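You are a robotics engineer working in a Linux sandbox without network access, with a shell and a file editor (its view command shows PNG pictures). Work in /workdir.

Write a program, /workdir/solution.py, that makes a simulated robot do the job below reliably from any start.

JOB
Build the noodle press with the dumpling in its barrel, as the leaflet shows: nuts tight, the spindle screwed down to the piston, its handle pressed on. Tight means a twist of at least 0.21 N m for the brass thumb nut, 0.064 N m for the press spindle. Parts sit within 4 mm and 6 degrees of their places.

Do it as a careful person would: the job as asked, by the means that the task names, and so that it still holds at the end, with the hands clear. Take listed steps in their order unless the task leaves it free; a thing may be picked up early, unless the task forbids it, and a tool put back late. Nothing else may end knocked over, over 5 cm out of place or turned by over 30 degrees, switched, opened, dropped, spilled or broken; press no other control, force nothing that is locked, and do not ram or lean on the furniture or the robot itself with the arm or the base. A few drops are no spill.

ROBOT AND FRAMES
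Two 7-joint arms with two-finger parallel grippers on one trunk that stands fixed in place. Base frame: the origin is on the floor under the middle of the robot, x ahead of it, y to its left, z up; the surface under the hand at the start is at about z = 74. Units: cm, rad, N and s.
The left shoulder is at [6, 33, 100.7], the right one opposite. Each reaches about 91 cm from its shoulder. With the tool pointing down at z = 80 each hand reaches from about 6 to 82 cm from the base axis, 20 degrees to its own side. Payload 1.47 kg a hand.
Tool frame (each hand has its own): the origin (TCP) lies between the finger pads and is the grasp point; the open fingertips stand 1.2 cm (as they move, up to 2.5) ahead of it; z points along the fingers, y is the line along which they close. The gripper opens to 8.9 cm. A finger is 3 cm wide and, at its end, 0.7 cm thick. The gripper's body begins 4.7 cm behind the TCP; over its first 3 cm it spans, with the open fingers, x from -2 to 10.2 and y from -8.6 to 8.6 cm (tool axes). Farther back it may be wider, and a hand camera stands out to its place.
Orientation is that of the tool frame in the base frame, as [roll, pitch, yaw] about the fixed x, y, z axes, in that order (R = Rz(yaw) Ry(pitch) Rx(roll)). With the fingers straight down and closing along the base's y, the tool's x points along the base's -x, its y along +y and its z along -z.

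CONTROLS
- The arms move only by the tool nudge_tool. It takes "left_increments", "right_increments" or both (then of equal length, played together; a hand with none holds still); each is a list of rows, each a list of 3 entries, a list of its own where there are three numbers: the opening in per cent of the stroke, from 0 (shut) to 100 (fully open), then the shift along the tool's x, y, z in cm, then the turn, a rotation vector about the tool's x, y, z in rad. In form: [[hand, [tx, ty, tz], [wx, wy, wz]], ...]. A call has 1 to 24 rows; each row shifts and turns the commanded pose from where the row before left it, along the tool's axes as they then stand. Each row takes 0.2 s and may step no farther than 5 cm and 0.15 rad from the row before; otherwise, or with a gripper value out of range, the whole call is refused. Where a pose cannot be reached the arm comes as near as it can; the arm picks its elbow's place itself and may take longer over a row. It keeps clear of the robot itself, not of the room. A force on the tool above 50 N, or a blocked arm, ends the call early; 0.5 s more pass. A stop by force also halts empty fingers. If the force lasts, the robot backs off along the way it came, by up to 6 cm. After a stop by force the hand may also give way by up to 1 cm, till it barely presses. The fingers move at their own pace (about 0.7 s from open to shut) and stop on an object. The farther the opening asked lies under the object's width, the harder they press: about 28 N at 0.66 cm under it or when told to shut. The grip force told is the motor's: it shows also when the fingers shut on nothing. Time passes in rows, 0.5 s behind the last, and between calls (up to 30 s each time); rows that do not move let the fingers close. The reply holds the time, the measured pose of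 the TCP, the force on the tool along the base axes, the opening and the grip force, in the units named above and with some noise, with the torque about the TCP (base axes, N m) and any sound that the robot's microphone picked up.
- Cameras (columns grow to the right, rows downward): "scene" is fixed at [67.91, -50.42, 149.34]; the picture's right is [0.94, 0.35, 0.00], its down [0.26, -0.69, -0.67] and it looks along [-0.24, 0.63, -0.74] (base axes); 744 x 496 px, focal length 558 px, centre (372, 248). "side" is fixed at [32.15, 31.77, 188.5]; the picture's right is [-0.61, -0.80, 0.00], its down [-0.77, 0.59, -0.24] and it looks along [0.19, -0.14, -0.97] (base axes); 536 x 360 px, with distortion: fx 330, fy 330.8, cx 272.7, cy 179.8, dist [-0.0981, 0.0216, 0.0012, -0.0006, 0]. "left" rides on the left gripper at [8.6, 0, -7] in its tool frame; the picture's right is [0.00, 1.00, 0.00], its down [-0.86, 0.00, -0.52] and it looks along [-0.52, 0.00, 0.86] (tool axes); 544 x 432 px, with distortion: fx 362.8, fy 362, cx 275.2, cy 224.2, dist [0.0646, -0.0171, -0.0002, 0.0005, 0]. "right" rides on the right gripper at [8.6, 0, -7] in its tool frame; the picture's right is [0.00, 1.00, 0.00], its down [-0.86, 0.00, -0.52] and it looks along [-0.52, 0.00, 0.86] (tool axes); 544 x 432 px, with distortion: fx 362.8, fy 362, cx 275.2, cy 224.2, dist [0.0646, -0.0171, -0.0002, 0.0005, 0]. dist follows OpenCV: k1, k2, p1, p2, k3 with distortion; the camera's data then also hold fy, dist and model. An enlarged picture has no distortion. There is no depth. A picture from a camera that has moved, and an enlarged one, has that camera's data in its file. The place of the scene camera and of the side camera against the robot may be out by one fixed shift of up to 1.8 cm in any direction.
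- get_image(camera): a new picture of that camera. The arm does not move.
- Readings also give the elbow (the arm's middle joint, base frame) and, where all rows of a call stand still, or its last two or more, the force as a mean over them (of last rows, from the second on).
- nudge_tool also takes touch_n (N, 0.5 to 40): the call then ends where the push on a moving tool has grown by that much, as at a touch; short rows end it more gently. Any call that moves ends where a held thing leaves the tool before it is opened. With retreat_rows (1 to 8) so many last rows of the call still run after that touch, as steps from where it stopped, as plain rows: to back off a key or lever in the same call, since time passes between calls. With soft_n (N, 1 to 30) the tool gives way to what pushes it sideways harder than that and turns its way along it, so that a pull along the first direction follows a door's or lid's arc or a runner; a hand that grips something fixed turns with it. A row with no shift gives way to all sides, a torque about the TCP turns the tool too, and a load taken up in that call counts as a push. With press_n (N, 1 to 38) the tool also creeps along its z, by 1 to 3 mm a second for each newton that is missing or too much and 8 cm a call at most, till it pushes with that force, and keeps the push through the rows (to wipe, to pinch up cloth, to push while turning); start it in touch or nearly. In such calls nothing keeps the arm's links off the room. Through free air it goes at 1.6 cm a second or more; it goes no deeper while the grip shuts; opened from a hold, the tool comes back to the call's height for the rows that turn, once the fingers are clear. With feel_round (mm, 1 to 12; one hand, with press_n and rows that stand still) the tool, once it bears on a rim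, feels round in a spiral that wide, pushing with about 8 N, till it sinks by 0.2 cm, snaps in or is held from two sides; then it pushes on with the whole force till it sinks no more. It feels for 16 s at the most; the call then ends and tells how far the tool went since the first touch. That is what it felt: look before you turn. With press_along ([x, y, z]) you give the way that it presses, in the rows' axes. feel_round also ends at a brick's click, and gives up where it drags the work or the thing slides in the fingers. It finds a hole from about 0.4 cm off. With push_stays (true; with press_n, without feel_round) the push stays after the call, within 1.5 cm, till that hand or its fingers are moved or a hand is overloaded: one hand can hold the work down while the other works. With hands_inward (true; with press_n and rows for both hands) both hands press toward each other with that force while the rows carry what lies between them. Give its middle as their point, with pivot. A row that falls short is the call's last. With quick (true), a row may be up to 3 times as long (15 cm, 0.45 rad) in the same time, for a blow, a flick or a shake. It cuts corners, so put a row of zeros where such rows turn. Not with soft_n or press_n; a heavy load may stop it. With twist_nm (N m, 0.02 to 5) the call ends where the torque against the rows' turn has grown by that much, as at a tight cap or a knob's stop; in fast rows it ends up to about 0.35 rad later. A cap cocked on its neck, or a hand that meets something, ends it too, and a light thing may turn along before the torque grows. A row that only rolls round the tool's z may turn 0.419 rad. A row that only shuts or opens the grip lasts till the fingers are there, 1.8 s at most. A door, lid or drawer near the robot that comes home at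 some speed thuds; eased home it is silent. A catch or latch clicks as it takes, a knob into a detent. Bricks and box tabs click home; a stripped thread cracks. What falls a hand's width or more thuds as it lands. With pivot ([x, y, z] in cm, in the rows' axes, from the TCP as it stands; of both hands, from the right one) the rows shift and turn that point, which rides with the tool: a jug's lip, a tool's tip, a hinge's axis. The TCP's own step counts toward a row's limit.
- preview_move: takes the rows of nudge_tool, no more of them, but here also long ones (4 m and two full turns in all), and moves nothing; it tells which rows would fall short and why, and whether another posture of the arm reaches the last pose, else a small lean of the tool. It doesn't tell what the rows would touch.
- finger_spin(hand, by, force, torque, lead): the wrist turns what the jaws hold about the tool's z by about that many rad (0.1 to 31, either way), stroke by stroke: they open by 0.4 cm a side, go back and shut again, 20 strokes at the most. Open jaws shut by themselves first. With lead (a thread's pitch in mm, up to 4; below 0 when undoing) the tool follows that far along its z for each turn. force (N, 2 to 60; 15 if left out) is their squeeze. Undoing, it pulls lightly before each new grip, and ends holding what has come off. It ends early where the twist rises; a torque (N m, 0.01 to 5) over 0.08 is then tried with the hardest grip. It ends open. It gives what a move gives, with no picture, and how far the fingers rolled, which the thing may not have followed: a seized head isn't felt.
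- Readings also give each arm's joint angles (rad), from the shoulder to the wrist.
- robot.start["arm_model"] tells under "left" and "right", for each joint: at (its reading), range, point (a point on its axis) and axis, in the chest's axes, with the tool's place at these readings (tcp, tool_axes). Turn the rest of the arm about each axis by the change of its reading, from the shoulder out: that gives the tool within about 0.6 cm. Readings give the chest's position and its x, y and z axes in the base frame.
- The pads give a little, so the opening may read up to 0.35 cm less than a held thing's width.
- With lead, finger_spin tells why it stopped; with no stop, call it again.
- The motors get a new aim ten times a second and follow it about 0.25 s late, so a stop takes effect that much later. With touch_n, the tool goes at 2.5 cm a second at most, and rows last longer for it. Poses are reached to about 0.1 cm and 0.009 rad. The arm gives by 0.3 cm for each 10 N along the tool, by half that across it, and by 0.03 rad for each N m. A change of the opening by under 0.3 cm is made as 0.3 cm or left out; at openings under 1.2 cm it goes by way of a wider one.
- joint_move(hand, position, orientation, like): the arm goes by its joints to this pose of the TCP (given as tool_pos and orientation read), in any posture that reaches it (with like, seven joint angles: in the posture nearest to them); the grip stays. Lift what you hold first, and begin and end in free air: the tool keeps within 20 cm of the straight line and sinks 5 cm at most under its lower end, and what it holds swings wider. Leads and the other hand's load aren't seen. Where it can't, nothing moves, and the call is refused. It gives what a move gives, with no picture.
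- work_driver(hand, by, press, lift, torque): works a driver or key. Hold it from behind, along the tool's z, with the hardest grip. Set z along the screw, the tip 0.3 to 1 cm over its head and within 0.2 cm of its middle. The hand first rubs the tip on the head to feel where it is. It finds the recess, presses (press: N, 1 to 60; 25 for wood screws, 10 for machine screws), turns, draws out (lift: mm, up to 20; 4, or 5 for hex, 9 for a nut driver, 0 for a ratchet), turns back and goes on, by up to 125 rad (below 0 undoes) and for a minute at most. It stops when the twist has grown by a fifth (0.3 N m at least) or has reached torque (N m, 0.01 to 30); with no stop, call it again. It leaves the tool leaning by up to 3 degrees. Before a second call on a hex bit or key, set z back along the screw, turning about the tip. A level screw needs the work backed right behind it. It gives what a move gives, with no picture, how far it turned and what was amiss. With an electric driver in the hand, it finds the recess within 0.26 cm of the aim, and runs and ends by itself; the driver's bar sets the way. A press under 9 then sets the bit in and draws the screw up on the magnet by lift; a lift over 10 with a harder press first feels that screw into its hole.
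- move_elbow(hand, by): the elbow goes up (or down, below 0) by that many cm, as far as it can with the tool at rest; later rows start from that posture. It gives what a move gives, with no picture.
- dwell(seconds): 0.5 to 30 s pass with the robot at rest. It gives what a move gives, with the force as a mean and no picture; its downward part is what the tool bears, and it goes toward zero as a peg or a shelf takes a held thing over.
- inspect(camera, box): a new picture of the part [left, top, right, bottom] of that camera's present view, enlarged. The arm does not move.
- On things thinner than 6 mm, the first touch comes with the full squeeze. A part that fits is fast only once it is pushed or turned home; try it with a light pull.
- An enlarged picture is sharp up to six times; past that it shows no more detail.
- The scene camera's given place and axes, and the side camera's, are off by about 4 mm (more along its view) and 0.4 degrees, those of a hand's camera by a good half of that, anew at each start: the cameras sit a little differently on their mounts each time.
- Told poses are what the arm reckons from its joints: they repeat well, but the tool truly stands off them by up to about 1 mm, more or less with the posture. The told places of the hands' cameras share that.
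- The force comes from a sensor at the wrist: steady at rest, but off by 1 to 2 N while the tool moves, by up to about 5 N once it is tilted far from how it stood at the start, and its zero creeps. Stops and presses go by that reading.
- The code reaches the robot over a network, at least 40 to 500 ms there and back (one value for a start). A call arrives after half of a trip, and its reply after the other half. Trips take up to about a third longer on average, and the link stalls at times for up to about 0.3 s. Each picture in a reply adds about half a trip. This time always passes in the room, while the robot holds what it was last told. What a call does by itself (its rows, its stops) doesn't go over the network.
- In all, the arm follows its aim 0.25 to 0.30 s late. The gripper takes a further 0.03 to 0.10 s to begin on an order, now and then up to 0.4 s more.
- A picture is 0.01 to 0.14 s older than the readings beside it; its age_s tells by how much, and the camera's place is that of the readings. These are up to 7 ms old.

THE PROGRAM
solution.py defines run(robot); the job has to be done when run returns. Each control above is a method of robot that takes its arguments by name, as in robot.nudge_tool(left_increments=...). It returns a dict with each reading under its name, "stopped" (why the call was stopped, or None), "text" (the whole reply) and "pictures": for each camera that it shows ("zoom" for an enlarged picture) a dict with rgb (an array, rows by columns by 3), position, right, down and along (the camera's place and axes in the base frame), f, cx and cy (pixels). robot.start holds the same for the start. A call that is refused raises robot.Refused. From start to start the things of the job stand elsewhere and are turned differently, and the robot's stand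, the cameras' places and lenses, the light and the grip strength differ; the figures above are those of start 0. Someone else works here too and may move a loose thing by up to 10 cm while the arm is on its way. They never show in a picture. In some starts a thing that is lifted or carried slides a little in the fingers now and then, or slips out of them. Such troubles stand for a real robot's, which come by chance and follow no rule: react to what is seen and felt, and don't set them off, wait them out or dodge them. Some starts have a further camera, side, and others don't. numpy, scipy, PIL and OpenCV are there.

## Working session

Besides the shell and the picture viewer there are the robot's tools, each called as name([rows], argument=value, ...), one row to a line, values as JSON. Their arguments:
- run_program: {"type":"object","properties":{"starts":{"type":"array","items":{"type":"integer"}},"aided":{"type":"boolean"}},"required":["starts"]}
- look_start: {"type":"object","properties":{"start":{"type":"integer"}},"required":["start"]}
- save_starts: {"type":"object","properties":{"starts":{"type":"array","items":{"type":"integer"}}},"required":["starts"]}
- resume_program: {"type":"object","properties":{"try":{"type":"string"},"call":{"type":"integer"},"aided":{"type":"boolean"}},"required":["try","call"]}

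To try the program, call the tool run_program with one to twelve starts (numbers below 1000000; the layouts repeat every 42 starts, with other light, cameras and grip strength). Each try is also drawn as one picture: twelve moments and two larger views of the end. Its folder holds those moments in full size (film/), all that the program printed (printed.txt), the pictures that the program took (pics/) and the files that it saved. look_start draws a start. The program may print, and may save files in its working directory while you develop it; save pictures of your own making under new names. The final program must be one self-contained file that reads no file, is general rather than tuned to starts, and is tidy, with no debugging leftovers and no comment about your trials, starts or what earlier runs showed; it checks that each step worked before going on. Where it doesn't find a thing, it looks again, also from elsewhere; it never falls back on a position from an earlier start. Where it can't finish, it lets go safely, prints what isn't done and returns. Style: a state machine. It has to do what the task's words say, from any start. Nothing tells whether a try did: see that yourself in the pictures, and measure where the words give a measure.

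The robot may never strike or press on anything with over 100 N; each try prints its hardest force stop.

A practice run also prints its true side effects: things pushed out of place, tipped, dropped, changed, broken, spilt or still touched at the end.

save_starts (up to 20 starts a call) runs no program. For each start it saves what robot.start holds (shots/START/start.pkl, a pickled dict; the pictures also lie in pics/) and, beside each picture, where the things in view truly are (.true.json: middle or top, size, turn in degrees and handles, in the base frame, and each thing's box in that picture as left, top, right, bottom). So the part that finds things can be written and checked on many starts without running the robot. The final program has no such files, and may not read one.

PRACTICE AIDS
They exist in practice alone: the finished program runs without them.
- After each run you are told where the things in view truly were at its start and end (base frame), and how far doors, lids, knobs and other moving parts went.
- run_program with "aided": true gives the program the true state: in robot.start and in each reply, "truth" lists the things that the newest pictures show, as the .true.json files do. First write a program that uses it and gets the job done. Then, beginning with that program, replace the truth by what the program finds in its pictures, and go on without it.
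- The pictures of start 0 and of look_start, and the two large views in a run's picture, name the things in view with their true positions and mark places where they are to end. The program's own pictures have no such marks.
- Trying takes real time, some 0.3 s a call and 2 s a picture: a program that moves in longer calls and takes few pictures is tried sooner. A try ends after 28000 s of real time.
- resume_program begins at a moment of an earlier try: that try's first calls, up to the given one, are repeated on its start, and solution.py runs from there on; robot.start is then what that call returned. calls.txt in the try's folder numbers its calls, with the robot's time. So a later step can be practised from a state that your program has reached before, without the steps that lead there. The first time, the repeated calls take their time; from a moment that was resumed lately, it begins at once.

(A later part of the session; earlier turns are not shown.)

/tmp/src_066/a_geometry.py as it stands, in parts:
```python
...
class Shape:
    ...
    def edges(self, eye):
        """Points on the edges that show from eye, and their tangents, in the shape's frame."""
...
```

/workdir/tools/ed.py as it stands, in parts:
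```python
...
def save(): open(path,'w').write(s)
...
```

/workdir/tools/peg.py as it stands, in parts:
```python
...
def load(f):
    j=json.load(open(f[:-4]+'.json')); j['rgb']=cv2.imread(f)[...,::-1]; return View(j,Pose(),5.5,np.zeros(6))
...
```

run_program(starts=[7,10,17,18,20,23,26,27,1,3,5,2], aided=true)

```text
start 7: the program ran to its end; ended at 1054 s after 682 calls; force stops 0; side effects: none; picture: runs/071_start7/film.png
truly, at the start (base frame, cm): cast iron press foot middle [51.2, 20.0, 75.6], turned -90.0 degrees; catch dish middle [40.7, 40.0, 75.2], turned -90.0 degrees; three-cornered plate middle [42.0, 60.5, 74.8], turned -90.0 degrees; three-armed yoke middle [57.5, 60.5, 75.4], turned -90.0 degrees; press leg middle [62.2, 1.5, 84.4], turned -90.0 degrees; brass sleeve middle [52.7, 1.5, 79.1], turned -90.0 degrees; press leg middle [62.2, -6.0, 84.4], turned -90.0 degrees; brass sleeve middle [52.7, -6.0, 79.1], turned -90.0 degrees; press leg middle [62.2, -13.5, 84.4], turned -90.0 degrees; brass sleeve middle [52.7, -13.5, 79.1], turned -90.0 degrees; holed die cup middle [51.7, 39.0, 75.6], turned -90.0 degrees; press barrel middle [52.7, -23.0, 77.5], turned -90.0 degrees; rice dumpling middle [38.7, -23.0, 76.1], turned -90.0 degrees; press piston middle [44.2, -13.5, 77.0], turned -90.0 degrees; brass thumb nut middle [37.2, 1.5, 75.1], turned -90.0 degrees; brass thumb nut middle [37.2, -6.0, 75.1], turned -90.0 degrees
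truly, at the end (base frame, cm): cast iron press foot middle [56.2, 22.3, 75.6], turned -71.0 degrees; catch dish middle [56.3, 22.5, 76.2], turned -46.0 degrees; three-cornered plate middle [42.0, 60.6, 74.8], turned -90.0 degrees; three-armed yoke middle [57.5, 60.6, 75.4], turned -90.0 degrees; press leg middle [63.1, 24.6, 85.5], turned 19.0 degrees; brass sleeve middle [52.7, 1.5, 79.1], turned -90.0 degrees; press leg middle [62.2, -6.0, 84.4], turned -90.0 degrees; brass sleeve middle [52.7, -6.0, 79.1], turned -90.0 degrees; press leg middle [62.2, -13.5, 84.4], turned -90.0 degrees; brass sleeve middle [52.7, -13.5, 79.1], turned -90.0 degrees; holed die cup middle [51.7, 39.1, 75.6], turned -90.0 degrees; press barrel middle [52.7, -23.0, 77.5], turned -90.0 degrees; rice dumpling middle [38.7, -23.0, 76.1], turned -90.0 degrees; press piston middle [44.2, -13.5, 77.0], turned -90.0 degrees; brass thumb nut middle [37.2, 1.5, 75.1], turned -90.0 degrees; brass thumb nut middle [37.2, -6.0, 75.1], turned -90.0 degrees
wandered
cycles 161 events 7
clock 1054.3 calls 682 left to do 17

start 10: the program ran to its end; ended at 1150 s after 730 calls; force stops 0; side effects: none; picture: runs/071_start10/film.png
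truly, at the start (base frame, cm): cast iron press foot middle [50.3, 25.1, 75.6], turned -93.0 degrees; catch dish middle [41.3, 46.2, 75.2], turned -89.0 degrees; three-cornered plate middle [42.2, 66.7, 74.8], turned -89.0 degrees; three-armed yoke middle [57.7, 67.0, 75.4], turned -89.0 degrees; press leg middle [62.2, 6.5, 84.4], turned -90.0 degrees; brass sleeve middle [52.7, 6.5, 79.1], turned -90.0 degrees; press leg middle [62.2, -1.0, 84.4], turned -90.0 degrees; brass sleeve middle [52.7, -1.0, 79.1], turned -90.0 degrees; press leg middle [62.2, -8.5, 84.4], turned -90.0 degrees; brass sleeve middle [52.7, -8.5, 79.1], turned -90.0 degrees; holed die cup middle [52.3, 45.4, 75.6], turned -89.0 degrees; press barrel middle [52.7, -18.0, 77.5], turned -90.0 degrees; rice dumpling middle [38.7, -18.0, 76.1], turned -90.0 degrees; press piston middle [44.2, -8.5, 77.0], turned -90.0 degrees; brass thumb nut middle [37.2, 6.5, 75.1], turned -90.0 degrees; brass thumb nut middle [37.2, -1.0, 75.1], turned -90.0 degrees
truly, at the end (base frame, cm): cast iron press foot middle [53.7, 22.6, 75.6], turned -111.0 degrees; catch dish middle [53.7, 22.5, 76.2], turned -82.0 degrees; three-cornered plate middle [42.2, 66.7, 74.8], turned -89.0 degrees; three-armed yoke middle [57.7, 67.0, 75.4], turned -89.0 degrees; press leg middle [60.5, 20.0, 85.4], turned -21.0 degrees; brass sleeve middle [52.6, 6.3, 79.1], turned -90.0 degrees; press leg middle [62.2, -1.1, 84.4], turned -90.0 degrees; brass sleeve middle [52.7, -1.2, 79.1], turned -90.0 degrees; press leg middle [62.2, -8.6, 84.4], turned -90.0 degrees; brass sleeve middle [52.7, -8.7, 79.1], turned -90.0 degrees; holed die cup middle [52.3, 45.4, 75.6], turned -89.0 degrees; press barrel middle [52.7, -18.1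, 77.5], turned -90.0 degrees; rice dumpling middle [38.7, -18.2, 76.1], turned -90.0 degrees; press piston middle [44.2, -8.6, 77.0], turned -90.0 degrees; brass thumb nut middle [37.2, 6.4, 75.1], turned -90.0 degrees; brass thumb nut middle [37.2, -1.1, 75.1], turned -90.0 degrees
cycles 174 events 6
clock 1149.7 calls 730 left to do 17

start 17: the program ran to its end; ended at 1152 s after 722 calls; force stops 0; side effects: none; picture: runs/071_start17/film.png
truly, at the start (base frame, cm): cast iron press foot middle [55.6, 10.1, 75.6], turned -87.0 degrees; catch dish middle [44.7, 31.8, 75.2], turned -93.0 degrees; three-cornered plate middle [47.1, 52.2, 74.8], turned -93.0 degrees; three-armed yoke middle [62.6, 51.4, 75.4], turned -93.0 degrees; press leg middle [67.2, -8.5, 84.4], turned -90.0 degrees; brass sleeve middle [57.7, -8.5, 79.1], turned -90.0 degrees; press leg middle [67.2, -16.0, 84.4], turned -90.0 degrees; brass sleeve middle [57.7, -16.0, 79.1], turned -90.0 degrees; press leg middle [67.2, -23.5, 84.4], turned -90.0 degrees; brass sleeve middle [57.7, -23.5, 79.1], turned -90.0 degrees; holed die cup middle [55.6, 30.2, 75.6], turned -93.0 degrees; press barrel middle [57.7, -33.0, 77.5], turned -90.0 degrees; rice dumpling middle [43.7, -33.0, 76.1], turned -90.0 degrees; press piston middle [49.2, -23.5, 77.0], turned -90.0 degrees; brass thumb nut middle [42.2, -8.5, 75.1], turned -90.0 degrees; brass thumb nut middle [42.2, -16.0, 75.1], turned -90.0 degrees
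truly, at the end (base frame, cm): cast iron press foot middle [57.2, 9.4, 75.6], turned -90.0 degrees; catch dish middle [57.3, 9.4, 76.2], turned -96.0 degrees; three-cornered plate middle [47.1, 52.2, 74.8], turned -93.0 degrees; three-armed yoke middle [62.6, 51.4, 75.4], turned -93.0 degrees; press leg middle [64.4, 9.4, 85.4], turned -1.0 degrees; brass sleeve middle [57.7, -8.5, 79.1], turned -90.0 degrees; press leg middle [67.2, -16.0, 84.4], turned -90.0 degrees; brass sleeve middle [57.7, -16.0, 79.1], turned -90.0 degrees; press leg middle [67.2, -23.5, 84.4], turned -90.0 degrees; brass sleeve middle [57.7, -23.5, 79.1], turned -90.0 degrees; holed die cup middle [55.6, 30.2, 75.6], turned -93.0 degrees; press barrel middle [57.7, -33.0, 77.5], turned -90.0 degrees; rice dumpling middle [43.7, -33.0, 76.1], turned -90.0 degrees; press piston middle [49.2, -23.5, 77.0], turned -90.0 degrees; brass thumb nut middle [42.2, -8.5, 75.1], turned -90.0 degrees; brass thumb nut middle [42.2, -16.0, 75.1], turned -90.0 degrees
cycles 173 events 3
clock 1152.0 calls 722 left to do 17

start 18: the program ran to its end; ended at 234 s after 116 calls; force stops 0; side effects: none; picture: runs/071_start18/film.png
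truly, at the start (base frame, cm): cast iron press foot middle [61.2, 20.0, 75.6], turned -90.0 degrees; catch dish middle [49.9, 39.3, 75.2], turned -90.0 degrees; three-cornered plate middle [51.3, 59.8, 74.8], turned -90.0 degrees; three-armed yoke middle [66.8, 59.8, 75.4], turned -90.0 degrees; press leg middle [72.2, 1.5, 84.4], turned -90.0 degrees; brass sleeve middle [62.7, 1.5, 79.1], turned -90.0 degrees; press leg middle [72.2, -6.0, 84.4], turned -90.0 degrees; brass sleeve middle [62.7, -6.0, 79.1], turned -90.0 degrees; press leg middle [72.2, -13.5, 84.4], turned -90.0 degrees; brass sleeve middle [62.7, -13.5, 79.1], turned -90.0 degrees; holed die cup middle [60.9, 38.3, 75.6], turned -90.0 degrees; press barrel middle [62.7, -23.0, 77.5], turned -90.0 degrees; rice dumpling middle [48.7, -23.0, 76.1], turned -90.0 degrees; press piston middle [54.2, -13.5, 77.0], turned -90.0 degrees; brass thumb nut middle [47.2, 1.5, 75.1], turned -90.0 degrees; brass thumb nut middle [47.2, -6.0, 75.1], turned -90.0 degrees
truly, at the end (base frame, cm): cast iron press foot middle [61.3, 19.8, 75.6], turned -91.0 degrees; catch dish middle [61.2, 19.8, 76.2], turned -77.0 degrees; three-cornered plate middle [51.3, 59.8, 74.8], turned -90.0 degrees; three-armed yoke middle [66.8, 59.8, 75.4], turned -90.0 degrees; press leg middle [77.0, 19.3, 81.2], turned -93.0 degrees; brass sleeve middle [62.7, 1.5, 79.1], turned -90.0 degrees; press leg middle [72.2, -6.0, 84.4], turned -90.0 degrees; brass sleeve middle [62.7, -6.0, 79.1], turned -90.0 degrees; press leg middle [72.2, -13.5, 84.4], turned -90.0 degrees; brass sleeve middle [62.7, -13.5, 79.1], turned -90.0 degrees; holed die cup middle [60.9, 38.3, 75.6], turned -90.0 degrees; press barrel middle [62.7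, -23.0, 77.5], turned -90.0 degrees; rice dumpling middle [48.7, -23.0, 76.1], turned -90.0 degrees; press piston middle [54.2, -13.5, 77.0], turned -90.0 degrees; brass thumb nut middle [47.2, 1.5, 75.1], turned -90.0 degrees; brass thumb nut middle [47.2, -6.0, 75.1], turned -90.0 degrees
bad [233.6, [61.3, 19.8, 75.6, -91.0, 0], [61.2, 19.8, 76.2, -77.0, 0], [77.0, 19.3, 81.2, -93.0, 67], [72.2, -6.0, 84.4, -90.0, 0], [72.2, -13.5, 84.4, -90.0, 0]]
cycles 10 events 1
clock 233.6 calls 116 left to do 17

start 20: the program ran to its end; ended at 1166 s after 639 calls; force stops 0; side effects: none; picture: runs/071_start20/film.png
truly, at the start (base frame, cm): cast iron press foot middle [48.7, 20.3, 75.6], turned -88.0 degrees; catch dish middle [40.7, 40.0, 75.2], turned -90.0 degrees; three-cornered plate middle [42.0, 60.5, 74.8], turned -90.0 degrees; three-armed yoke middle [57.5, 60.5, 75.4], turned -90.0 degrees; press leg middle [62.2, 1.5, 84.4], turned -90.0 degrees; brass sleeve middle [52.7, 1.5, 79.1], turned -90.0 degrees; press leg middle [62.2, -6.0, 84.4], turned -90.0 degrees; brass sleeve middle [52.7, -6.0, 79.1], turned -90.0 degrees; press leg middle [62.2, -13.5, 84.4], turned -90.0 degrees; brass sleeve middle [52.7, -13.5, 79.1], turned -90.0 degrees; holed die cup middle [51.7, 39.0, 75.6], turned -90.0 degrees; press barrel middle [52.7, -23.0, 77.5], turned -90.0 degrees; rice dumpling middle [38.7, -23.0, 76.1], turned -90.0 degrees; press piston middle [44.2, -13.5, 77.0], turned -90.0 degrees; brass thumb nut middle [37.2, 1.5, 75.1], turned -90.0 degrees; brass thumb nut middle [37.2, -6.0, 75.1], turned -90.0 degrees
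truly, at the end (base frame, cm): cast iron press foot middle [53.4, 21.3, 75.6], turned -79.0 degrees; catch dish middle [53.4, 21.1, 76.2], turned -56.0 degrees; three-cornered plate middle [42.0, 60.5, 74.8], turned -90.0 degrees; three-armed yoke middle [57.5, 60.5, 75.4], turned -90.0 degrees; press leg middle [60.5, 22.6, 85.4], turned -79.0 degrees; brass sleeve middle [52.7, 1.5, 79.1], turned -90.0 degrees; press leg middle [62.2, -6.0, 84.4], turned -90.0 degrees; brass sleeve middle [52.7, -6.0, 79.1], turned -90.0 degrees; press leg middle [62.2, -13.5, 84.4], turned -90.0 degrees; brass sleeve middle [52.7, -13.5, 79.1], turned -90.0 degrees; holed die cup middle [51.7, 39.0, 75.6], turned -90.0 degrees; press barrel middle [52.7, -23.0, 77.5], turned -90.0 degrees; rice dumpling middle [38.7, -23.0, 76.1], turned -90.0 degrees; press piston middle [44.2, -13.5, 77.0], turned -90.0 degrees; brass thumb nut middle [37.2, 1.5, 75.1], turned -90.0 degrees; brass thumb nut middle [37.2, -6.0, 75.1], turned -90.0 degrees
cycles 149 events 6
clock 1165.7 calls 639 left to do 17

start 23: the program ran to its end; ended at 845 s after 506 calls; force stops 0; side effects: none; picture: runs/071_start23/film.png
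truly, at the start (base frame, cm): cast iron press foot middle [61.3, 15.2, 75.6], turned -91.0 degrees; catch dish middle [51.5, 35.0, 75.2], turned -88.0 degrees; three-cornered plate middle [52.0, 55.5, 74.8], turned -88.0 degrees; three-armed yoke middle [67.4, 56.1, 75.4], turned -88.0 degrees; press leg middle [71.3, -3.3, 84.4], turned -87.0 degrees; brass sleeve middle [61.8, -3.8, 79.1], turned -87.0 degrees; press leg middle [71.7, -10.8, 84.4], turned -87.0 degrees; brass sleeve middle [62.3, -11.3, 79.1], turned -87.0 degrees; press leg middle [72.2, -18.3, 84.4], turned -87.0 degrees; brass sleeve middle [62.7, -18.8, 79.1], turned -87.0 degrees; holed die cup middle [62.5, 34.4, 75.6], turned -88.0 degrees; press barrel middle [63.2, -28.3, 77.5], turned -87.0 degrees; rice dumpling middle [49.2, -29.1, 76.1], turned -87.0 degrees; press piston middle [54.2, -19.3, 77.0], turned -87.0 degrees; brass thumb nut middle [46.4, -4.7, 75.1], turned -87.0 degrees; brass thumb nut middle [46.8, -12.2, 75.1], turned -87.0 degrees
truly, at the end (base frame, cm): cast iron press foot middle [67.2, 15.1, 75.6], turned -93.0 degrees; catch dish middle [67.2, 15.2, 76.2], turned -59.0 degrees; three-cornered plate middle [52.0, 55.5, 74.8], turned -88.0 degrees; three-armed yoke middle [67.4, 56.1, 75.4], turned -88.0 degrees; press leg middle [74.4, 14.7, 85.4], turned -93.0 degrees; brass sleeve middle [61.8, -3.8, 79.1], turned -87.0 degrees; press leg middle [71.7, -10.8, 84.4], turned -87.0 degrees; brass sleeve middle [62.3, -11.3, 79.1], turned -87.0 degrees; press leg middle [72.2, -18.3, 84.4], turned -87.0 degrees; brass sleeve middle [62.7, -18.8, 79.1], turned -87.0 degrees; holed die cup middle [62.5, 34.4, 75.6], turned -88.0 degrees; press barrel middle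 [63.2, -28.3, 77.5], turned -87.0 degrees; rice dumpling middle [49.2, -29.1, 76.1], turned -87.0 degrees; press piston middle [54.2, -19.3, 77.0], turned -87.0 degrees; brass thumb nut middle [46.4, -4.7, 75.1], turned -87.0 degrees; brass thumb nut middle [46.8, -12.2, 75.1], turned -87.0 degrees
wandered
cycles 115 events 4
clock 844.9 calls 506 left to do 17

start 26: the program ran to its end; ended at 595 s after 357 calls; force stops 0; side effects: none; picture: runs/071_start26/film.png
truly, at the start (base frame, cm): cast iron press foot middle [51.2, 25.0, 75.6], turned -90.0 degrees; catch dish middle [40.0, 46.4, 75.2], turned -90.0 degrees; three-cornered plate middle [41.4, 66.9, 74.8], turned -90.0 degrees; three-armed yoke middle [56.9, 66.8, 75.4], turned -90.0 degrees; press leg middle [62.2, 6.5, 84.4], turned -90.0 degrees; brass sleeve middle [52.7, 6.5, 79.1], turned -90.0 degrees; press leg middle [62.2, -1.0, 84.4], turned -90.0 degrees; brass sleeve middle [52.7, -1.0, 79.1], turned -90.0 degrees; press leg middle [62.2, -8.5, 84.4], turned -90.0 degrees; brass sleeve middle [52.7, -8.5, 79.1], turned -90.0 degrees; holed die cup middle [51.0, 45.3, 75.6], turned -90.0 degrees; press barrel middle [52.7, -18.0, 77.5], turned -90.0 degrees; rice dumpling middle [38.7, -18.0, 76.1], turned -90.0 degrees; press piston middle [44.2, -8.5, 77.0], turned -90.0 degrees; brass thumb nut middle [37.2, 6.5, 75.1], turned -90.0 degrees; brass thumb nut middle [37.2, -1.0, 75.1], turned -90.0 degrees
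truly, at the end (base frame, cm): cast iron press foot middle [53.4, 22.7, 75.6], turned -96.0 degrees; catch dish middle [53.5, 22.7, 76.2], turned -81.0 degrees; three-cornered plate middle [41.4, 66.9, 74.8], turned -90.0 degrees; three-armed yoke middle [56.9, 66.8, 75.4], turned -90.0 degrees; press leg middle [61.6, 22.8, 86.4], turned -6.0 degrees; brass sleeve middle [52.7, 6.5, 79.1], turned -90.0 degrees; press leg middle [62.2, -1.0, 84.4], turned -90.0 degrees; brass sleeve middle [52.7, -1.0, 79.1], turned -90.0 degrees; press leg middle [62.2, -8.5, 84.4], turned -90.0 degrees; brass sleeve middle [52.7, -8.5, 79.1], turned -90.0 degrees; holed die cup middle [51.0, 45.3, 75.6], turned -90.0 degrees; press barrel middle [52.7, -18.0, 77.5], turned -90.0 degrees; rice dumpling middle [38.7, -18.0, 76.1], turned -90.0 degrees; press piston middle [44.2, -8.5, 77.0], turned -90.0 degrees; brass thumb nut middle [37.2, 6.5, 75.1], turned -90.0 degrees; brass thumb nut middle [37.2, -1.0, 75.1], turned -90.0 degrees
bad [595.2, [53.4, 22.7, 75.6, -96.0, 0], [53.5, 22.7, 76.2, -81.0, 0], [61.6, 22.8, 86.4, -6.0, 8], [62.2, -1.0, 84.4, -90.0, 0], [62.2, -8.5, 84.4, -90.0, 0]]
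cycles 74 events 2
clock 595.2 calls 357 left to do 17

start 27: the program ran to its end; ended at 541 s after 336 calls; force stops 0; side effects: none; picture: runs/071_start27/film.png
truly, at the start (base frame, cm): cast iron press foot middle [61.2, 15.0, 75.6], turned -90.0 degrees; catch dish middle [50.5, 35.6, 75.2], turned -88.0 degrees; three-cornered plate middle [51.2, 56.2, 74.8], turned -88.0 degrees; three-armed yoke middle [66.7, 56.6, 75.4], turned -88.0 degrees; press leg middle [72.2, -3.5, 84.4], turned -90.0 degrees; brass sleeve middle [62.7, -3.5, 79.1], turned -90.0 degrees; press leg middle [72.2, -11.0, 84.4], turned -90.0 degrees; brass sleeve middle [62.7, -11.0, 79.1], turned -90.0 degrees; press leg middle [72.2, -18.5, 84.4], turned -90.0 degrees; brass sleeve middle [62.7, -18.5, 79.1], turned -90.0 degrees; holed die cup middle [61.5, 34.9, 75.6], turned -88.0 degrees; press barrel middle [62.7, -28.0, 77.5], turned -90.0 degrees; rice dumpling middle [48.7, -28.0, 76.1], turned -90.0 degrees; press piston middle [54.2, -18.5, 77.0], turned -90.0 degrees; brass thumb nut middle [47.2, -3.5, 75.1], turned -90.0 degrees; brass thumb nut middle [47.2, -11.0, 75.1], turned -90.0 degrees
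truly, at the end (base frame, cm): cast iron press foot middle [65.4, 15.6, 75.6], turned -83.0 degrees; catch dish middle [65.4, 15.7, 76.2], turned -71.0 degrees; three-cornered plate middle [51.2, 56.2, 74.8], turned -88.0 degrees; three-armed yoke middle [66.7, 56.6, 75.4], turned -88.0 degrees; press leg middle [71.3, 14.9, 86.4], turned -83.0 degrees; brass sleeve middle [62.7, -3.5, 79.1], turned -90.0 degrees; press leg middle [72.2, -11.0, 84.4], turned -90.0 degrees; brass sleeve middle [62.7, -11.0, 79.1], turned -90.0 degrees; press leg middle [72.2, -18.5, 84.4], turned -90.0 degrees; brass sleeve middle [62.7, -18.5, 79.1], turned -90.0 degrees; holed die cup middle [61.5, 34.9, 75.6], turned -88.0 degrees; press barrel middle [62.7, -28.0, 77.5], turned -90.0 degrees; rice dumpling middle [48.7, -28.0, 76.1], turned -90.0 degrees; press piston middle [54.2, -18.5, 77.0], turned -90.0 degrees; brass thumb nut middle [47.2, -3.5, 75.1], turned -90.0 degrees; brass thumb nut middle [47.2, -11.0, 75.1], turned -90.0 degrees
bad [541.4, [65.4, 15.6, 75.6, -83.0, 0], [65.4, 15.7, 76.2, -71.0, 0], [71.3, 14.9, 86.4, -83.0, 11], [72.2, -11.0, 84.4, -90.0, 0], [72.2, -18.5, 84.4, -90.0, 0]]
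cycles 67 events 5
clock 541.4 calls 336 left to do 17

start 1: the program ran to its end; ended at 783 s after 411 calls; force stops 0; side effects: none; picture: runs/071_start1/film.png
truly, at the start (base frame, cm): cast iron press foot middle [56.2, 10.0, 75.6], turned -90.0 degrees; catch dish middle [45.7, 30.0, 75.2], turned -90.0 degrees; three-cornered plate middle [47.0, 50.5, 74.8], turned -90.0 degrees; three-armed yoke middle [62.5, 50.5, 75.4], turned -90.0 degrees; press leg middle [67.2, -8.5, 84.4], turned -90.0 degrees; brass sleeve middle [57.7, -8.5, 79.1], turned -90.0 degrees; press leg middle [67.2, -16.0, 84.4], turned -90.0 degrees; brass sleeve middle [57.7, -16.0, 79.1], turned -90.0 degrees; press leg middle [67.2, -23.5, 84.4], turned -90.0 degrees; brass sleeve middle [57.7, -23.5, 79.1], turned -90.0 degrees; holed die cup middle [56.7, 29.0, 75.6], turned -90.0 degrees; press barrel middle [57.7, -33.0, 77.5], turned -90.0 degrees; rice dumpling middle [43.7, -33.0, 76.1], turned -90.0 degrees; press piston middle [49.2, -23.5, 77.0], turned -90.0 degrees; brass thumb nut middle [42.2, -8.5, 75.1], turned -90.0 degrees; brass thumb nut middle [42.2, -16.0, 75.1], turned -90.0 degrees
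truly, at the end (base frame, cm): cast iron press foot middle [62.2, 10.1, 75.6], turned -89.0 degrees; catch dish middle [62.2, 10.2, 76.2], turned -102.0 degrees; three-cornered plate middle [47.0, 50.5, 74.8], turned -90.0 degrees; three-armed yoke middle [62.5, 50.5, 75.4], turned -90.0 degrees; press leg middle [69.4, 10.2, 85.4], turned 1.0 degrees; brass sleeve middle [57.7, -8.5, 79.1], turned -90.0 degrees; press leg middle [67.2, -16.0, 84.4], turned -90.0 degrees; brass sleeve middle [57.7, -16.0, 79.1], turned -90.0 degrees; press leg middle [67.2, -23.5, 84.4], turned -90.0 degrees; brass sleeve middle [57.7, -23.5, 79.1], turned -90.0 degrees; holed die cup middle [56.7, 29.0, 75.6], turned -90.0 degrees; press barrel middle [57.7, -33.0, 77.5], turned -90.0 degrees; rice dumpling middle [43.7, -33.0, 76.1], turned -90.0 degrees; press piston middle [49.2, -23.5, 77.0], turned -90.0 degrees; brass thumb nut middle [42.2, -8.5, 75.1], turned -90.0 degrees; brass thumb nut middle [42.2, -16.0, 75.1], turned -90.0 degrees
wandered
cycles 88 events 6
clock 782.8 calls 411 left to do 17

start 3: the program ran to its end; ended at 1045 s after 559 calls; force stops 0; side effects: none; picture: runs/071_start3/film.png
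truly, at the start (base frame, cm): cast iron press foot middle [61.2, 25.0, 75.6], turned -90.0 degrees; catch dish middle [49.8, 46.4, 75.2], turned -92.0 degrees; three-cornered plate middle [51.7, 66.8, 74.8], turned -92.0 degrees; three-armed yoke middle [67.2, 66.3, 75.4], turned -92.0 degrees; press leg middle [72.3, 6.3, 84.4], turned -91.0 degrees; brass sleeve middle [62.8, 6.4, 79.1], turned -91.0 degrees; press leg middle [72.2, -1.2, 84.4], turned -91.0 degrees; brass sleeve middle [62.7, -1.1, 79.1], turned -91.0 degrees; press leg middle [72.1, -8.7, 84.4], turned -91.0 degrees; brass sleeve middle [62.6, -8.6, 79.1], turned -91.0 degrees; holed die cup middle [60.8, 45.0, 75.6], turned -92.0 degrees; press barrel middle [62.5, -18.1, 77.5], turned -91.0 degrees; rice dumpling middle [48.5, -18.0, 76.1], turned -91.0 degrees; press piston middle [54.1, -8.5, 77.0], turned -91.0 degrees; brass thumb nut middle [47.3, 6.5, 75.1], turned -91.0 degrees; brass thumb nut middle [47.2, -1.0, 75.1], turned -91.0 degrees
truly, at the end (base frame, cm): cast iron press foot middle [65.0, 24.9, 75.6], turned -89.0 degrees; catch dish middle [65.1, 24.8, 76.2], turned -114.0 degrees; three-cornered plate middle [51.7, 66.8, 74.8], turned -92.0 degrees; three-armed yoke middle [67.2, 66.3, 75.4], turned -92.0 degrees; press leg middle [70.7, 25.7, 86.5], turned -90.0 degrees; brass sleeve middle [62.8, 6.4, 79.1], turned -91.0 degrees; press leg middle [72.2, -1.2, 84.4], turned -91.0 degrees; brass sleeve middle [62.7, -1.1, 79.1], turned -91.0 degrees; press leg middle [72.1, -8.7, 84.4], turned -91.0 degrees; brass sleeve middle [62.6, -8.6, 79.1], turned -91.0 degrees; holed die cup middle [60.8, 45.0, 75.6], turned -92.0 degrees; press barrel middle [62.5, -18.1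, 77.5], turned -91.0 degrees; rice dumpling middle [48.5, -18.0, 76.1], turned -91.0 degrees; press piston middle [54.1, -8.5, 77.0], turned -91.0 degrees; brass thumb nut middle [47.3, 6.5, 75.1], turned -91.0 degrees; brass thumb nut middle [47.2, -1.0, 75.1], turned -91.0 degrees
  (call 31, REACH)
dish: it is not where it was
bad [1044.9, [65.0, 24.9, 75.6, -89.0, 0], [65.1, 24.8, 76.2, -114.0, 0], [70.7, 25.7, 86.5, -90.0, 10], [72.2, -1.2, 84.4, -91.0, 0], [72.1, -8.7, 84.4, -91.0, 0]]
cycles 122 events 5
clock 1044.9 calls 559 left to do 17

start 5: the program ran to its end; ended at 213 s after 109 calls; force stops 0; side effects: none; picture: runs/071_start5/film.png
truly, at the start (base frame, cm): cast iron press foot middle [57.5, 25.5, 75.6], turned -89.0 degrees; catch dish middle [45.6, 45.7, 75.2], turned -89.0 degrees; three-cornered plate middle [46.6, 66.2, 74.8], turned -89.0 degrees; three-armed yoke middle [62.1, 66.4, 75.4], turned -89.0 degrees; press leg middle [66.4, 7.3, 84.4], turned -88.0 degrees; brass sleeve middle [56.9, 6.9, 79.1], turned -88.0 degrees; press leg middle [66.7, -0.2, 84.4], turned -88.0 degrees; brass sleeve middle [57.2, -0.5, 79.1], turned -88.0 degrees; press leg middle [67.0, -7.7, 84.4], turned -88.0 degrees; brass sleeve middle [57.5, -8.0, 79.1], turned -88.0 degrees; holed die cup middle [56.7, 44.9, 75.6], turned -89.0 degrees; press barrel middle [57.8, -17.5, 77.5], turned -88.0 degrees; rice dumpling middle [43.9, -18.0, 76.1], turned -88.0 degrees; press piston middle [49.0, -8.4, 77.0], turned -88.0 degrees; brass thumb nut middle [41.5, 6.4, 75.1], turned -88.0 degrees; brass thumb nut middle [41.7, -1.1, 75.1], turned -88.0 degrees
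truly, at the end (base frame, cm): cast iron press foot middle [57.6, 25.7, 75.6], turned -88.0 degrees; catch dish middle [57.6, 25.7, 76.2], turned -75.0 degrees; three-cornered plate middle [46.6, 66.2, 74.8], turned -89.0 degrees; three-armed yoke middle [62.1, 66.4, 75.4], turned -89.0 degrees; press leg middle [66.0, 25.9, 86.5], turned 2.0 degrees; brass sleeve middle [56.9, 6.9, 79.1], turned -88.0 degrees; press leg middle [66.7, -0.2, 84.4], turned -88.0 degrees; brass sleeve middle [57.2, -0.5, 79.1], turned -88.0 degrees; press leg middle [67.0, -7.7, 84.4], turned -88.0 degrees; brass sleeve middle [57.5, -8.0, 79.1], turned -88.0 degrees; holed die cup middle [56.7, 44.9, 75.6], turned -89.0 degrees; press barrel middle [57.8, -17.5, 77.5], turned -88.0 degrees; rice dumpling middle [43.9, -18.0, 76.1], turned -88.0 degrees; press piston middle [49.0, -8.4, 77.0], turned -88.0 degrees; brass thumb nut middle [41.5, 6.4, 75.1], turned -88.0 degrees; brass thumb nut middle [41.7, -1.1, 75.1], turned -88.0 degrees
bad [212.9, [57.6, 25.7, 75.6, -88.0, 0], [57.6, 25.7, 76.2, -75.0, 0], [66.0, 25.9, 86.5, 2.0, 8], [66.7, -0.2, 84.4, -88.0, 0], [67.0, -7.7, 84.4, -88.0, 0]]
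cycles 8 events 1
clock 212.9 calls 109 left to do 17

start 2: the program ran to its end; ended at 1160 s after 683 calls; force stops 0; side effects: none; picture: runs/071_start2/film.png
truly, at the start (base frame, cm): cast iron press foot middle [61.2, 15.0, 75.6], turned -90.0 degrees; catch dish middle [51.1, 36.1, 75.2], turned -88.0 degrees; three-cornered plate middle [51.7, 56.6, 74.8], turned -88.0 degrees; three-armed yoke middle [67.2, 57.2, 75.4], turned -88.0 degrees; press leg middle [72.2, -3.5, 84.4], turned -90.0 degrees; brass sleeve middle [62.7, -3.5, 79.1], turned -90.0 degrees; press leg middle [72.2, -11.0, 84.4], turned -90.0 degrees; brass sleeve middle [62.7, -11.0, 79.1], turned -90.0 degrees; press leg middle [72.2, -18.5, 84.4], turned -90.0 degrees; brass sleeve middle [62.7, -18.5, 79.1], turned -90.0 degrees; holed die cup middle [62.1, 35.5, 75.6], turned -88.0 degrees; press barrel middle [62.7, -28.0, 77.5], turned -90.0 degrees; rice dumpling middle [48.7, -28.0, 76.1], turned -90.0 degrees; press piston middle [54.2, -18.5, 77.0], turned -90.0 degrees; brass thumb nut middle [47.2, -3.5, 75.1], turned -90.0 degrees; brass thumb nut middle [47.2, -11.0, 75.1], turned -90.0 degrees
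truly, at the end (base frame, cm): cast iron press foot middle [65.4, 14.4, 75.6], turned -91.0 degrees; catch dish middle [65.6, 14.4, 76.2], turned -81.0 degrees; three-cornered plate middle [51.7, 56.6, 74.8], turned -88.0 degrees; three-armed yoke middle [67.2, 57.2, 75.4], turned -88.0 degrees; press leg middle [72.6, 14.3, 85.5], turned -92.0 degrees; brass sleeve middle [62.7, -3.5, 79.1], turned -90.0 degrees; press leg middle [72.2, -11.0, 84.4], turned -90.0 degrees; brass sleeve middle [62.7, -11.0, 79.1], turned -90.0 degrees; press leg middle [72.2, -18.5, 84.4], turned -90.0 degrees; brass sleeve middle [62.7, -18.5, 79.1], turned -90.0 degrees; holed die cup middle [62.1, 35.5, 75.6], turned -88.0 degrees; press barrel middle [62.7, -28.0, 77.5], turned -90.0 degrees; rice dumpling middle [48.7, -28.0, 76.1], turned -90.0 degrees; press piston middle [54.2, -18.5, 77.0], turned -90.0 degrees; brass thumb nut middle [47.2, -3.5, 75.1], turned -90.0 degrees; brass thumb nut middle [47.2, -11.0, 75.1], turned -90.0 degrees
  long seat leg (call 65)
cycles 160 events 7
clock 1160.4 calls 683 left to do 17
```

```bash
cd /workdir && cat > tools/ex71.py <<'EOF'
import json,glob,sys,numpy as np
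rows=[]
for run in sys.argv[1:]:
  for f in sorted(glob.glob(f'/workdir/runs/{run}_*/exp.txt')):
    for r in map(json.loads,open(f)):
        S=r['S']; d=np.array(S[-1][1][:2])-S[0][1][:2]
        side=np.array(r['side']); w1=np.array(r['w1']); w2=np.array(r['w2'])
        e=np.cross(w1[3:],[0,0,1.])@side/1.6     # cm, hand beside the rod at the grasp
        disp=(np.array(r['d2'])+e*side)[:2]; c,s=np.cos(r['radial']),np.sin(r['radial']); t=np.array([[c,s],[-s,c]])@disp/15*57.3
        yaw=(S[0][3][3]-S[0][1][3]+15)%30-15
        F=np.array([[c,s],[-s,c]])@np.cross(w2[3:],[0,0,1.])[:2]/0.14
        rows.append([r['event'],r['a']==0,np.hypot(*t),np.degrees(np.arctan2(t[1],t[0]))%360,yaw,np.hypot(*w2[3:5]),np.hypot(*w2[:2]),w2[2],t[0],t[1],np.degrees(np.arctan2(F[1],F[0]))%360,S[0][3][4],*(np.array([[c,s],[-s,c]])@d)])
A=np.array(rows,float); np.save('/tmp/A.npy',A); print(len(A),A[:,0].sum())
def tab(name,x,edges,m=True):
    print(name,' '.join(f"[{lo},{hi}): {int(A[(x>=lo)&(x<hi)&m,0].sum())}/{((x>=lo)&(x<hi)&m).sum()}" for lo,hi in zip(edges,edges[1:])))
tab('null',A[:,1],[0,1,2]); tab('tilt',A[:,2],[0,.1,.2,.3,.5,.7,.9,1.2,1.5,3]); tab('true tilt',A[:,11],[0,1,2,3]); tab('dir',A[:,3],list(range(0,361,30)),A[:,2]>0.3)
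tab('dir mod 90',np.abs((A[:,3]+45)%90-45),[0,7.5,15,22.5,30,37.5,45],A[:,2]>0.3); tab('yaw',A[:,4],[-3,-1.5,-.5,.5,1.5,3]); tab('torque',A[:,5],[0,.03,.06,.1,.15,.2,.3,2]); tab('lat',A[:,6],[0,.3,.6,1,1.5,2.5,20]); tab('fz',A[:,7],[-9,-1,-.3,.3,1,9])
tab('pushdir',A[:,10],list(range(0,361,30)),A[:,5]>0.05)
tab('radial',A[:,8],[-2,-1,-.6,-.3,0,.3,.6,1,2]); tab('tang',A[:,9],[-2,-1,-.6,-.3,0,.3,.6,1,2])
EOF
python3 tools/ex71.py 071
```

```text
1301 53.0
null [0,1): 45/970 [1,2): 8/331
tilt [0,0.1): 6/340 [0.1,0.2): 6/117 [0.2,0.3): 2/52 [0.3,0.5): 8/170 [0.5,0.7): 1/128 [0.7,0.9): 4/112 [0.9,1.2): 13/194 [1.2,1.5): 9/153 [1.5,3): 4/35
true tilt [0,1): 22/670 [1,2): 29/605 [2,3): 2/26
dir [0,30): 2/70 [30,60): 4/71 [60,90): 7/70 [90,120): 5/54 [120,150): 1/70 [150,180): 3/64 [180,210): 2/46 [210,240): 3/71 [240,270): 1/60 [270,300): 4/77 [300,330): 4/77 [330,360): 3/62
dir mod 90 [0,7.5): 5/112 [7.5,15): 13/120 [15,22.5): 6/127 [22.5,30): 3/144 [30,37.5): 5/134 [37.5,45): 7/155
yaw [-3,-1.5): 1/8 [-1.5,-0.5): 13/322 [-0.5,0.5): 29/610 [0.5,1.5): 10/341 [1.5,3): 0/20
torque [0,0.03): 10/363 [0.03,0.06): 17/439 [0.06,0.1): 19/324 [0.1,0.15): 6/144 [0.15,0.2): 1/30 [0.2,0.3): 0/1 [0.3,2): 0/0
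lat [0,0.3): 16/512 [0.3,0.6): 18/429 [0.6,1): 14/270 [1,1.5): 5/72 [1.5,2.5): 0/18 [2.5,20): 0/0
fz [-9,-1): 0/1 [-1,-0.3): 1/35 [-0.3,0.3): 43/973 [0.3,1): 8/265 [1,9): 1/27
pushdir [0,30): 2/63 [30,60): 1/51 [60,90): 3/51 [90,120): 5/56 [120,150): 2/46 [150,180): 1/38 [180,210): 3/40 [210,240): 1/39 [240,270): 4/47 [270,300): 4/51 [300,330): 3/70 [330,360): 2/58
radial [-2,-1): 5/62 [-1,-0.6): 2/95 [-0.6,-0.3): 3/114 [-0.3,0): 12/316 [0,0.3): 16/410 [0.3,0.6): 5/140 [0.6,1): 5/102 [1,2): 5/62
tang [-2,-1): 3/70 [-1,-0.6): 5/112 [-0.6,-0.3): 4/120 [-0.3,0): 11/368 [0,0.3): 13/361 [0.3,0.6): 5/117 [0.6,1): 8/99 [1,2): 4/54
```

```bash
cd /workdir && python3 - <<'EOF'
import json,glob,numpy as np
np.set_printoptions(precision=2,suppress=True,linewidth=200)
A=np.load('/tmp/A.npy')
N=A[A[:,1]==1]
print('null torque pct',np.percentile(N[:,5],[10,25,50,75,90]))
for f in sorted(glob.glob('runs/071_*/exp.txt')):
    R=[json.loads(l) for l in open(f)]
    print(f.split('/')[1],[r['k'] for r in R if r['event']])
    for r in R:
        if r['event'] and r['a']<0.004: print('    ',r['k'],r['a'],r['w1'],r['w2'],r['d1'],r['d2'],'T',r['T'][1],r['T'][3],'S',[(s[0],s[1][:2],s[1][3],s[3][3:]) for s in r['S']])
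E=A[A[:,0]==1]; print('displacement radial/tang',E[:,12:14].mean(0),E[:,12:14].std(0),(E[:,12]>0).mean())
EOF
```

```text
null torque pct [0.01 0.02 0.03 0.04 0.06]
071_start1 [15, 34, 65, 73, 83, 87]
071_start10 [54, 58, 71, 93, 94, 163]
     58 0.0034 [0.0, 0.1, -0.1, 0.0, 0.0, -0.01] [-0.1, 0.5, -0.1, 0.0, -0.01, 0.0] [0.0, -0.01, -0.01] [0.0, 0.0, -0.01] T [50.8, 24.3, 75.6, -98.0, 0] [57.9, 23.3, 85.4, -9.0, 0] S [(482.9, [50.8, 24.3], -98.0, [-7.0, 0]), (485.1, [51.2, 23.7], -103.0, [-13.0, 0]), (486.4, [51.2, 23.7], -103.0, [-13.0, 0])]
071_start17 [33, 34, 66]
071_start18 [9]
071_start2 [6, 36, 43, 44, 77, 139, 157]
     36 0.0 [-0.1, -0.1, -0.1, -0.01, 0.03, -0.01] [-0.1, -0.1, -0.1, -0.01, 0.03, -0.01] [0.01, 0.0, 0.01] [0.01, 0.0, 0.01] T [61.4, 15.0, 75.6, -90.0, 0] [68.6, 15.1, 85.4, -91.0, 0] S [(388.1, [61.4, 15.0], -90.0, [-90.0, 0]), (390.6, [61.8, 14.3], -95.0, [-95.0, 0]), (392.0, [61.8, 14.3], -95.0, [-95.0, 0])]
     44 0.0 [-0.1, -0.1, -0.1, -0.01, -0.03, 0.02] [-0.1, -0.1, -0.1, -0.01, -0.03, 0.02] [0.0, 0.0, 0.0] [0.0, 0.0, 0.0] T [63.1, 13.9, 75.6, -96.0, 0] [70.3, 13.2, 85.4, -96.0, 0] S [(444.6, [63.1, 13.9], -96.0, [-96.0, 0]), (446.7, [64.4, 13.4], -99.0, [-98.0, 1]), (448.1, [64.7, 14.0], -96.0, [-95.0, 0]), (449.5, [64.7, 14.0], -96.0, [-95.0, 0])]
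071_start20 [9, 10, 24, 97, 130, 137]
     24 0.0 [-0.3, 0.4, -0.1, 0.06, 0.0, 0.01] [-0.3, 0.4, -0.1, 0.06, 0.0, 0.01] [0.02, 0.05, -0.01] [0.02, 0.05, -0.01] T [51.7, 21.5, 75.6, -85.0, 0] [58.9, 22.1, 85.5, -84.0, 0] S [(336.1, [51.7, 21.5], -85.0, [-84.0, 0]), (338.5, [51.8, 21.1], -88.0, [-88.0, 0]), (340.1, [51.8, 21.1], -88.0, [-88.0, 0])]
071_start23 [14, 97, 113, 114]
071_start26 [40, 73]
     40 0.0 [0.0, 0.3, 0.0, -0.01, 0.0, 0.0] [0.0, 0.3, 0.0, -0.01, 0.0, 0.0] [0.0, 0.0, 0.01] [0.0, 0.0, 0.01] T [51.2, 25.0, 75.6, -90.0, 0] [58.4, 25.0, 85.4, 0.0, 0] S [(383.4, [51.2, 25.0], -90.0, [0.0, 0]), (385.7, [52.1, 23.9], -93.0, [-3.0, 0]), (386.9, [52.1, 23.9], -93.0, [-3.0, 0])]
071_start27 [13, 27, 35, 44, 66]
     44 0.0 [0.0, -0.1, 0.1, 0.01, -0.01, 0.01] [0.0, -0.1, 0.1, 0.01, -0.01, 0.01] [0.0, 0.01, -0.01] [0.0, 0.01, -0.01] T [63.4, 15.5, 75.6, -85.0, 0] [70.6, 16.1, 85.4, -85.0, 0] S [(399.1, [63.4, 15.5], -85.0, [-85.0, 0]), (401.1, [63.3, 15.2], -86.0, [-86.0, 0]), (402.4, [63.3, 15.2], -86.0, [-86.0, 0])]
071_start3 [21, 64, 105, 107, 121]
     64 0.0 [-0.3, -0.1, 0.1, 0.02, -0.05, 0.01] [-0.3, -0.1, 0.1, 0.02, -0.05, 0.01] [0.0, 0.0, 0.0] [0.0, 0.0, 0.0] T [61.6, 24.9, 75.6, -89.0, 0] [68.8, 25.0, 85.4, -89.0, 0] S [(637.0, [61.6, 24.9], -89.0, [-89.0, 0]), (639.2, [61.8, 24.6], -91.0, [-91.0, 0]), (640.8, [61.8, 24.6], -91.0, [-91.0, 0])]
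071_start5 [4]
     4 0.0 [-0.1, 0.1, 0.0, -0.03, -0.01, 0.01] [-0.1, 0.1, 0.0, -0.03, -0.01, 0.01] [0.0, 0.01, 0.0] [0.0, 0.01, 0.0] T [57.5, 25.5, 75.6, -89.0, 0] [64.7, 25.6, 85.4, 0.0, 0] S [(174.9, [57.5, 25.5], -89.0, [0.0, 0]), (176.9, [57.5, 25.7], -88.0, [2.0, 0]), (178.2, [57.5, 25.7], -88.0, [2.0, 0])]
071_start7 [2, 11, 27, 47, 102, 115, 160]
     115 0.0026 [0.5, -0.2, -0.2, 0.02, 0.07, 0.0] [0.5, 0.1, 0.0, -0.01, 0.04, -0.01] [0.0, 0.0, 0.01] [0.01, 0.0, 0.01] T [54.8, 22.1, 75.6, -72.0, 0] [61.6, 24.4, 85.4, 18.0, 0] S [(799.9, [54.8, 22.1], -72.0, [19.0, 0]), (802.3, [55.2, 22.2], -71.0, [19.0, 0]), (803.5, [55.2, 22.2], -71.0, [19.0, 0])]
     160 0.0 [0.2, 0.1, -0.1, 0.0, 0.02, -0.01] [0.2, 0.1, -0.1, 0.0, 0.02, -0.01] [-0.01, 0.01, -0.01] [-0.01, 0.01, -0.01] T [55.2, 22.2, 75.6, -71.0, 0] [62.0, 24.5, 85.4, 19.0, 0] S [(1051.1, [55.2, 22.2], -71.0, [19.0, 0]), (1053.1, [56.2, 22.3], -71.0, [19.0, 0]), (1054.3, [56.2, 22.3], -71.0, [19.0, 0])]
displacement radial/tang [ 0.78 -0.04] [0.74 0.43] 0.9245283018867925
```

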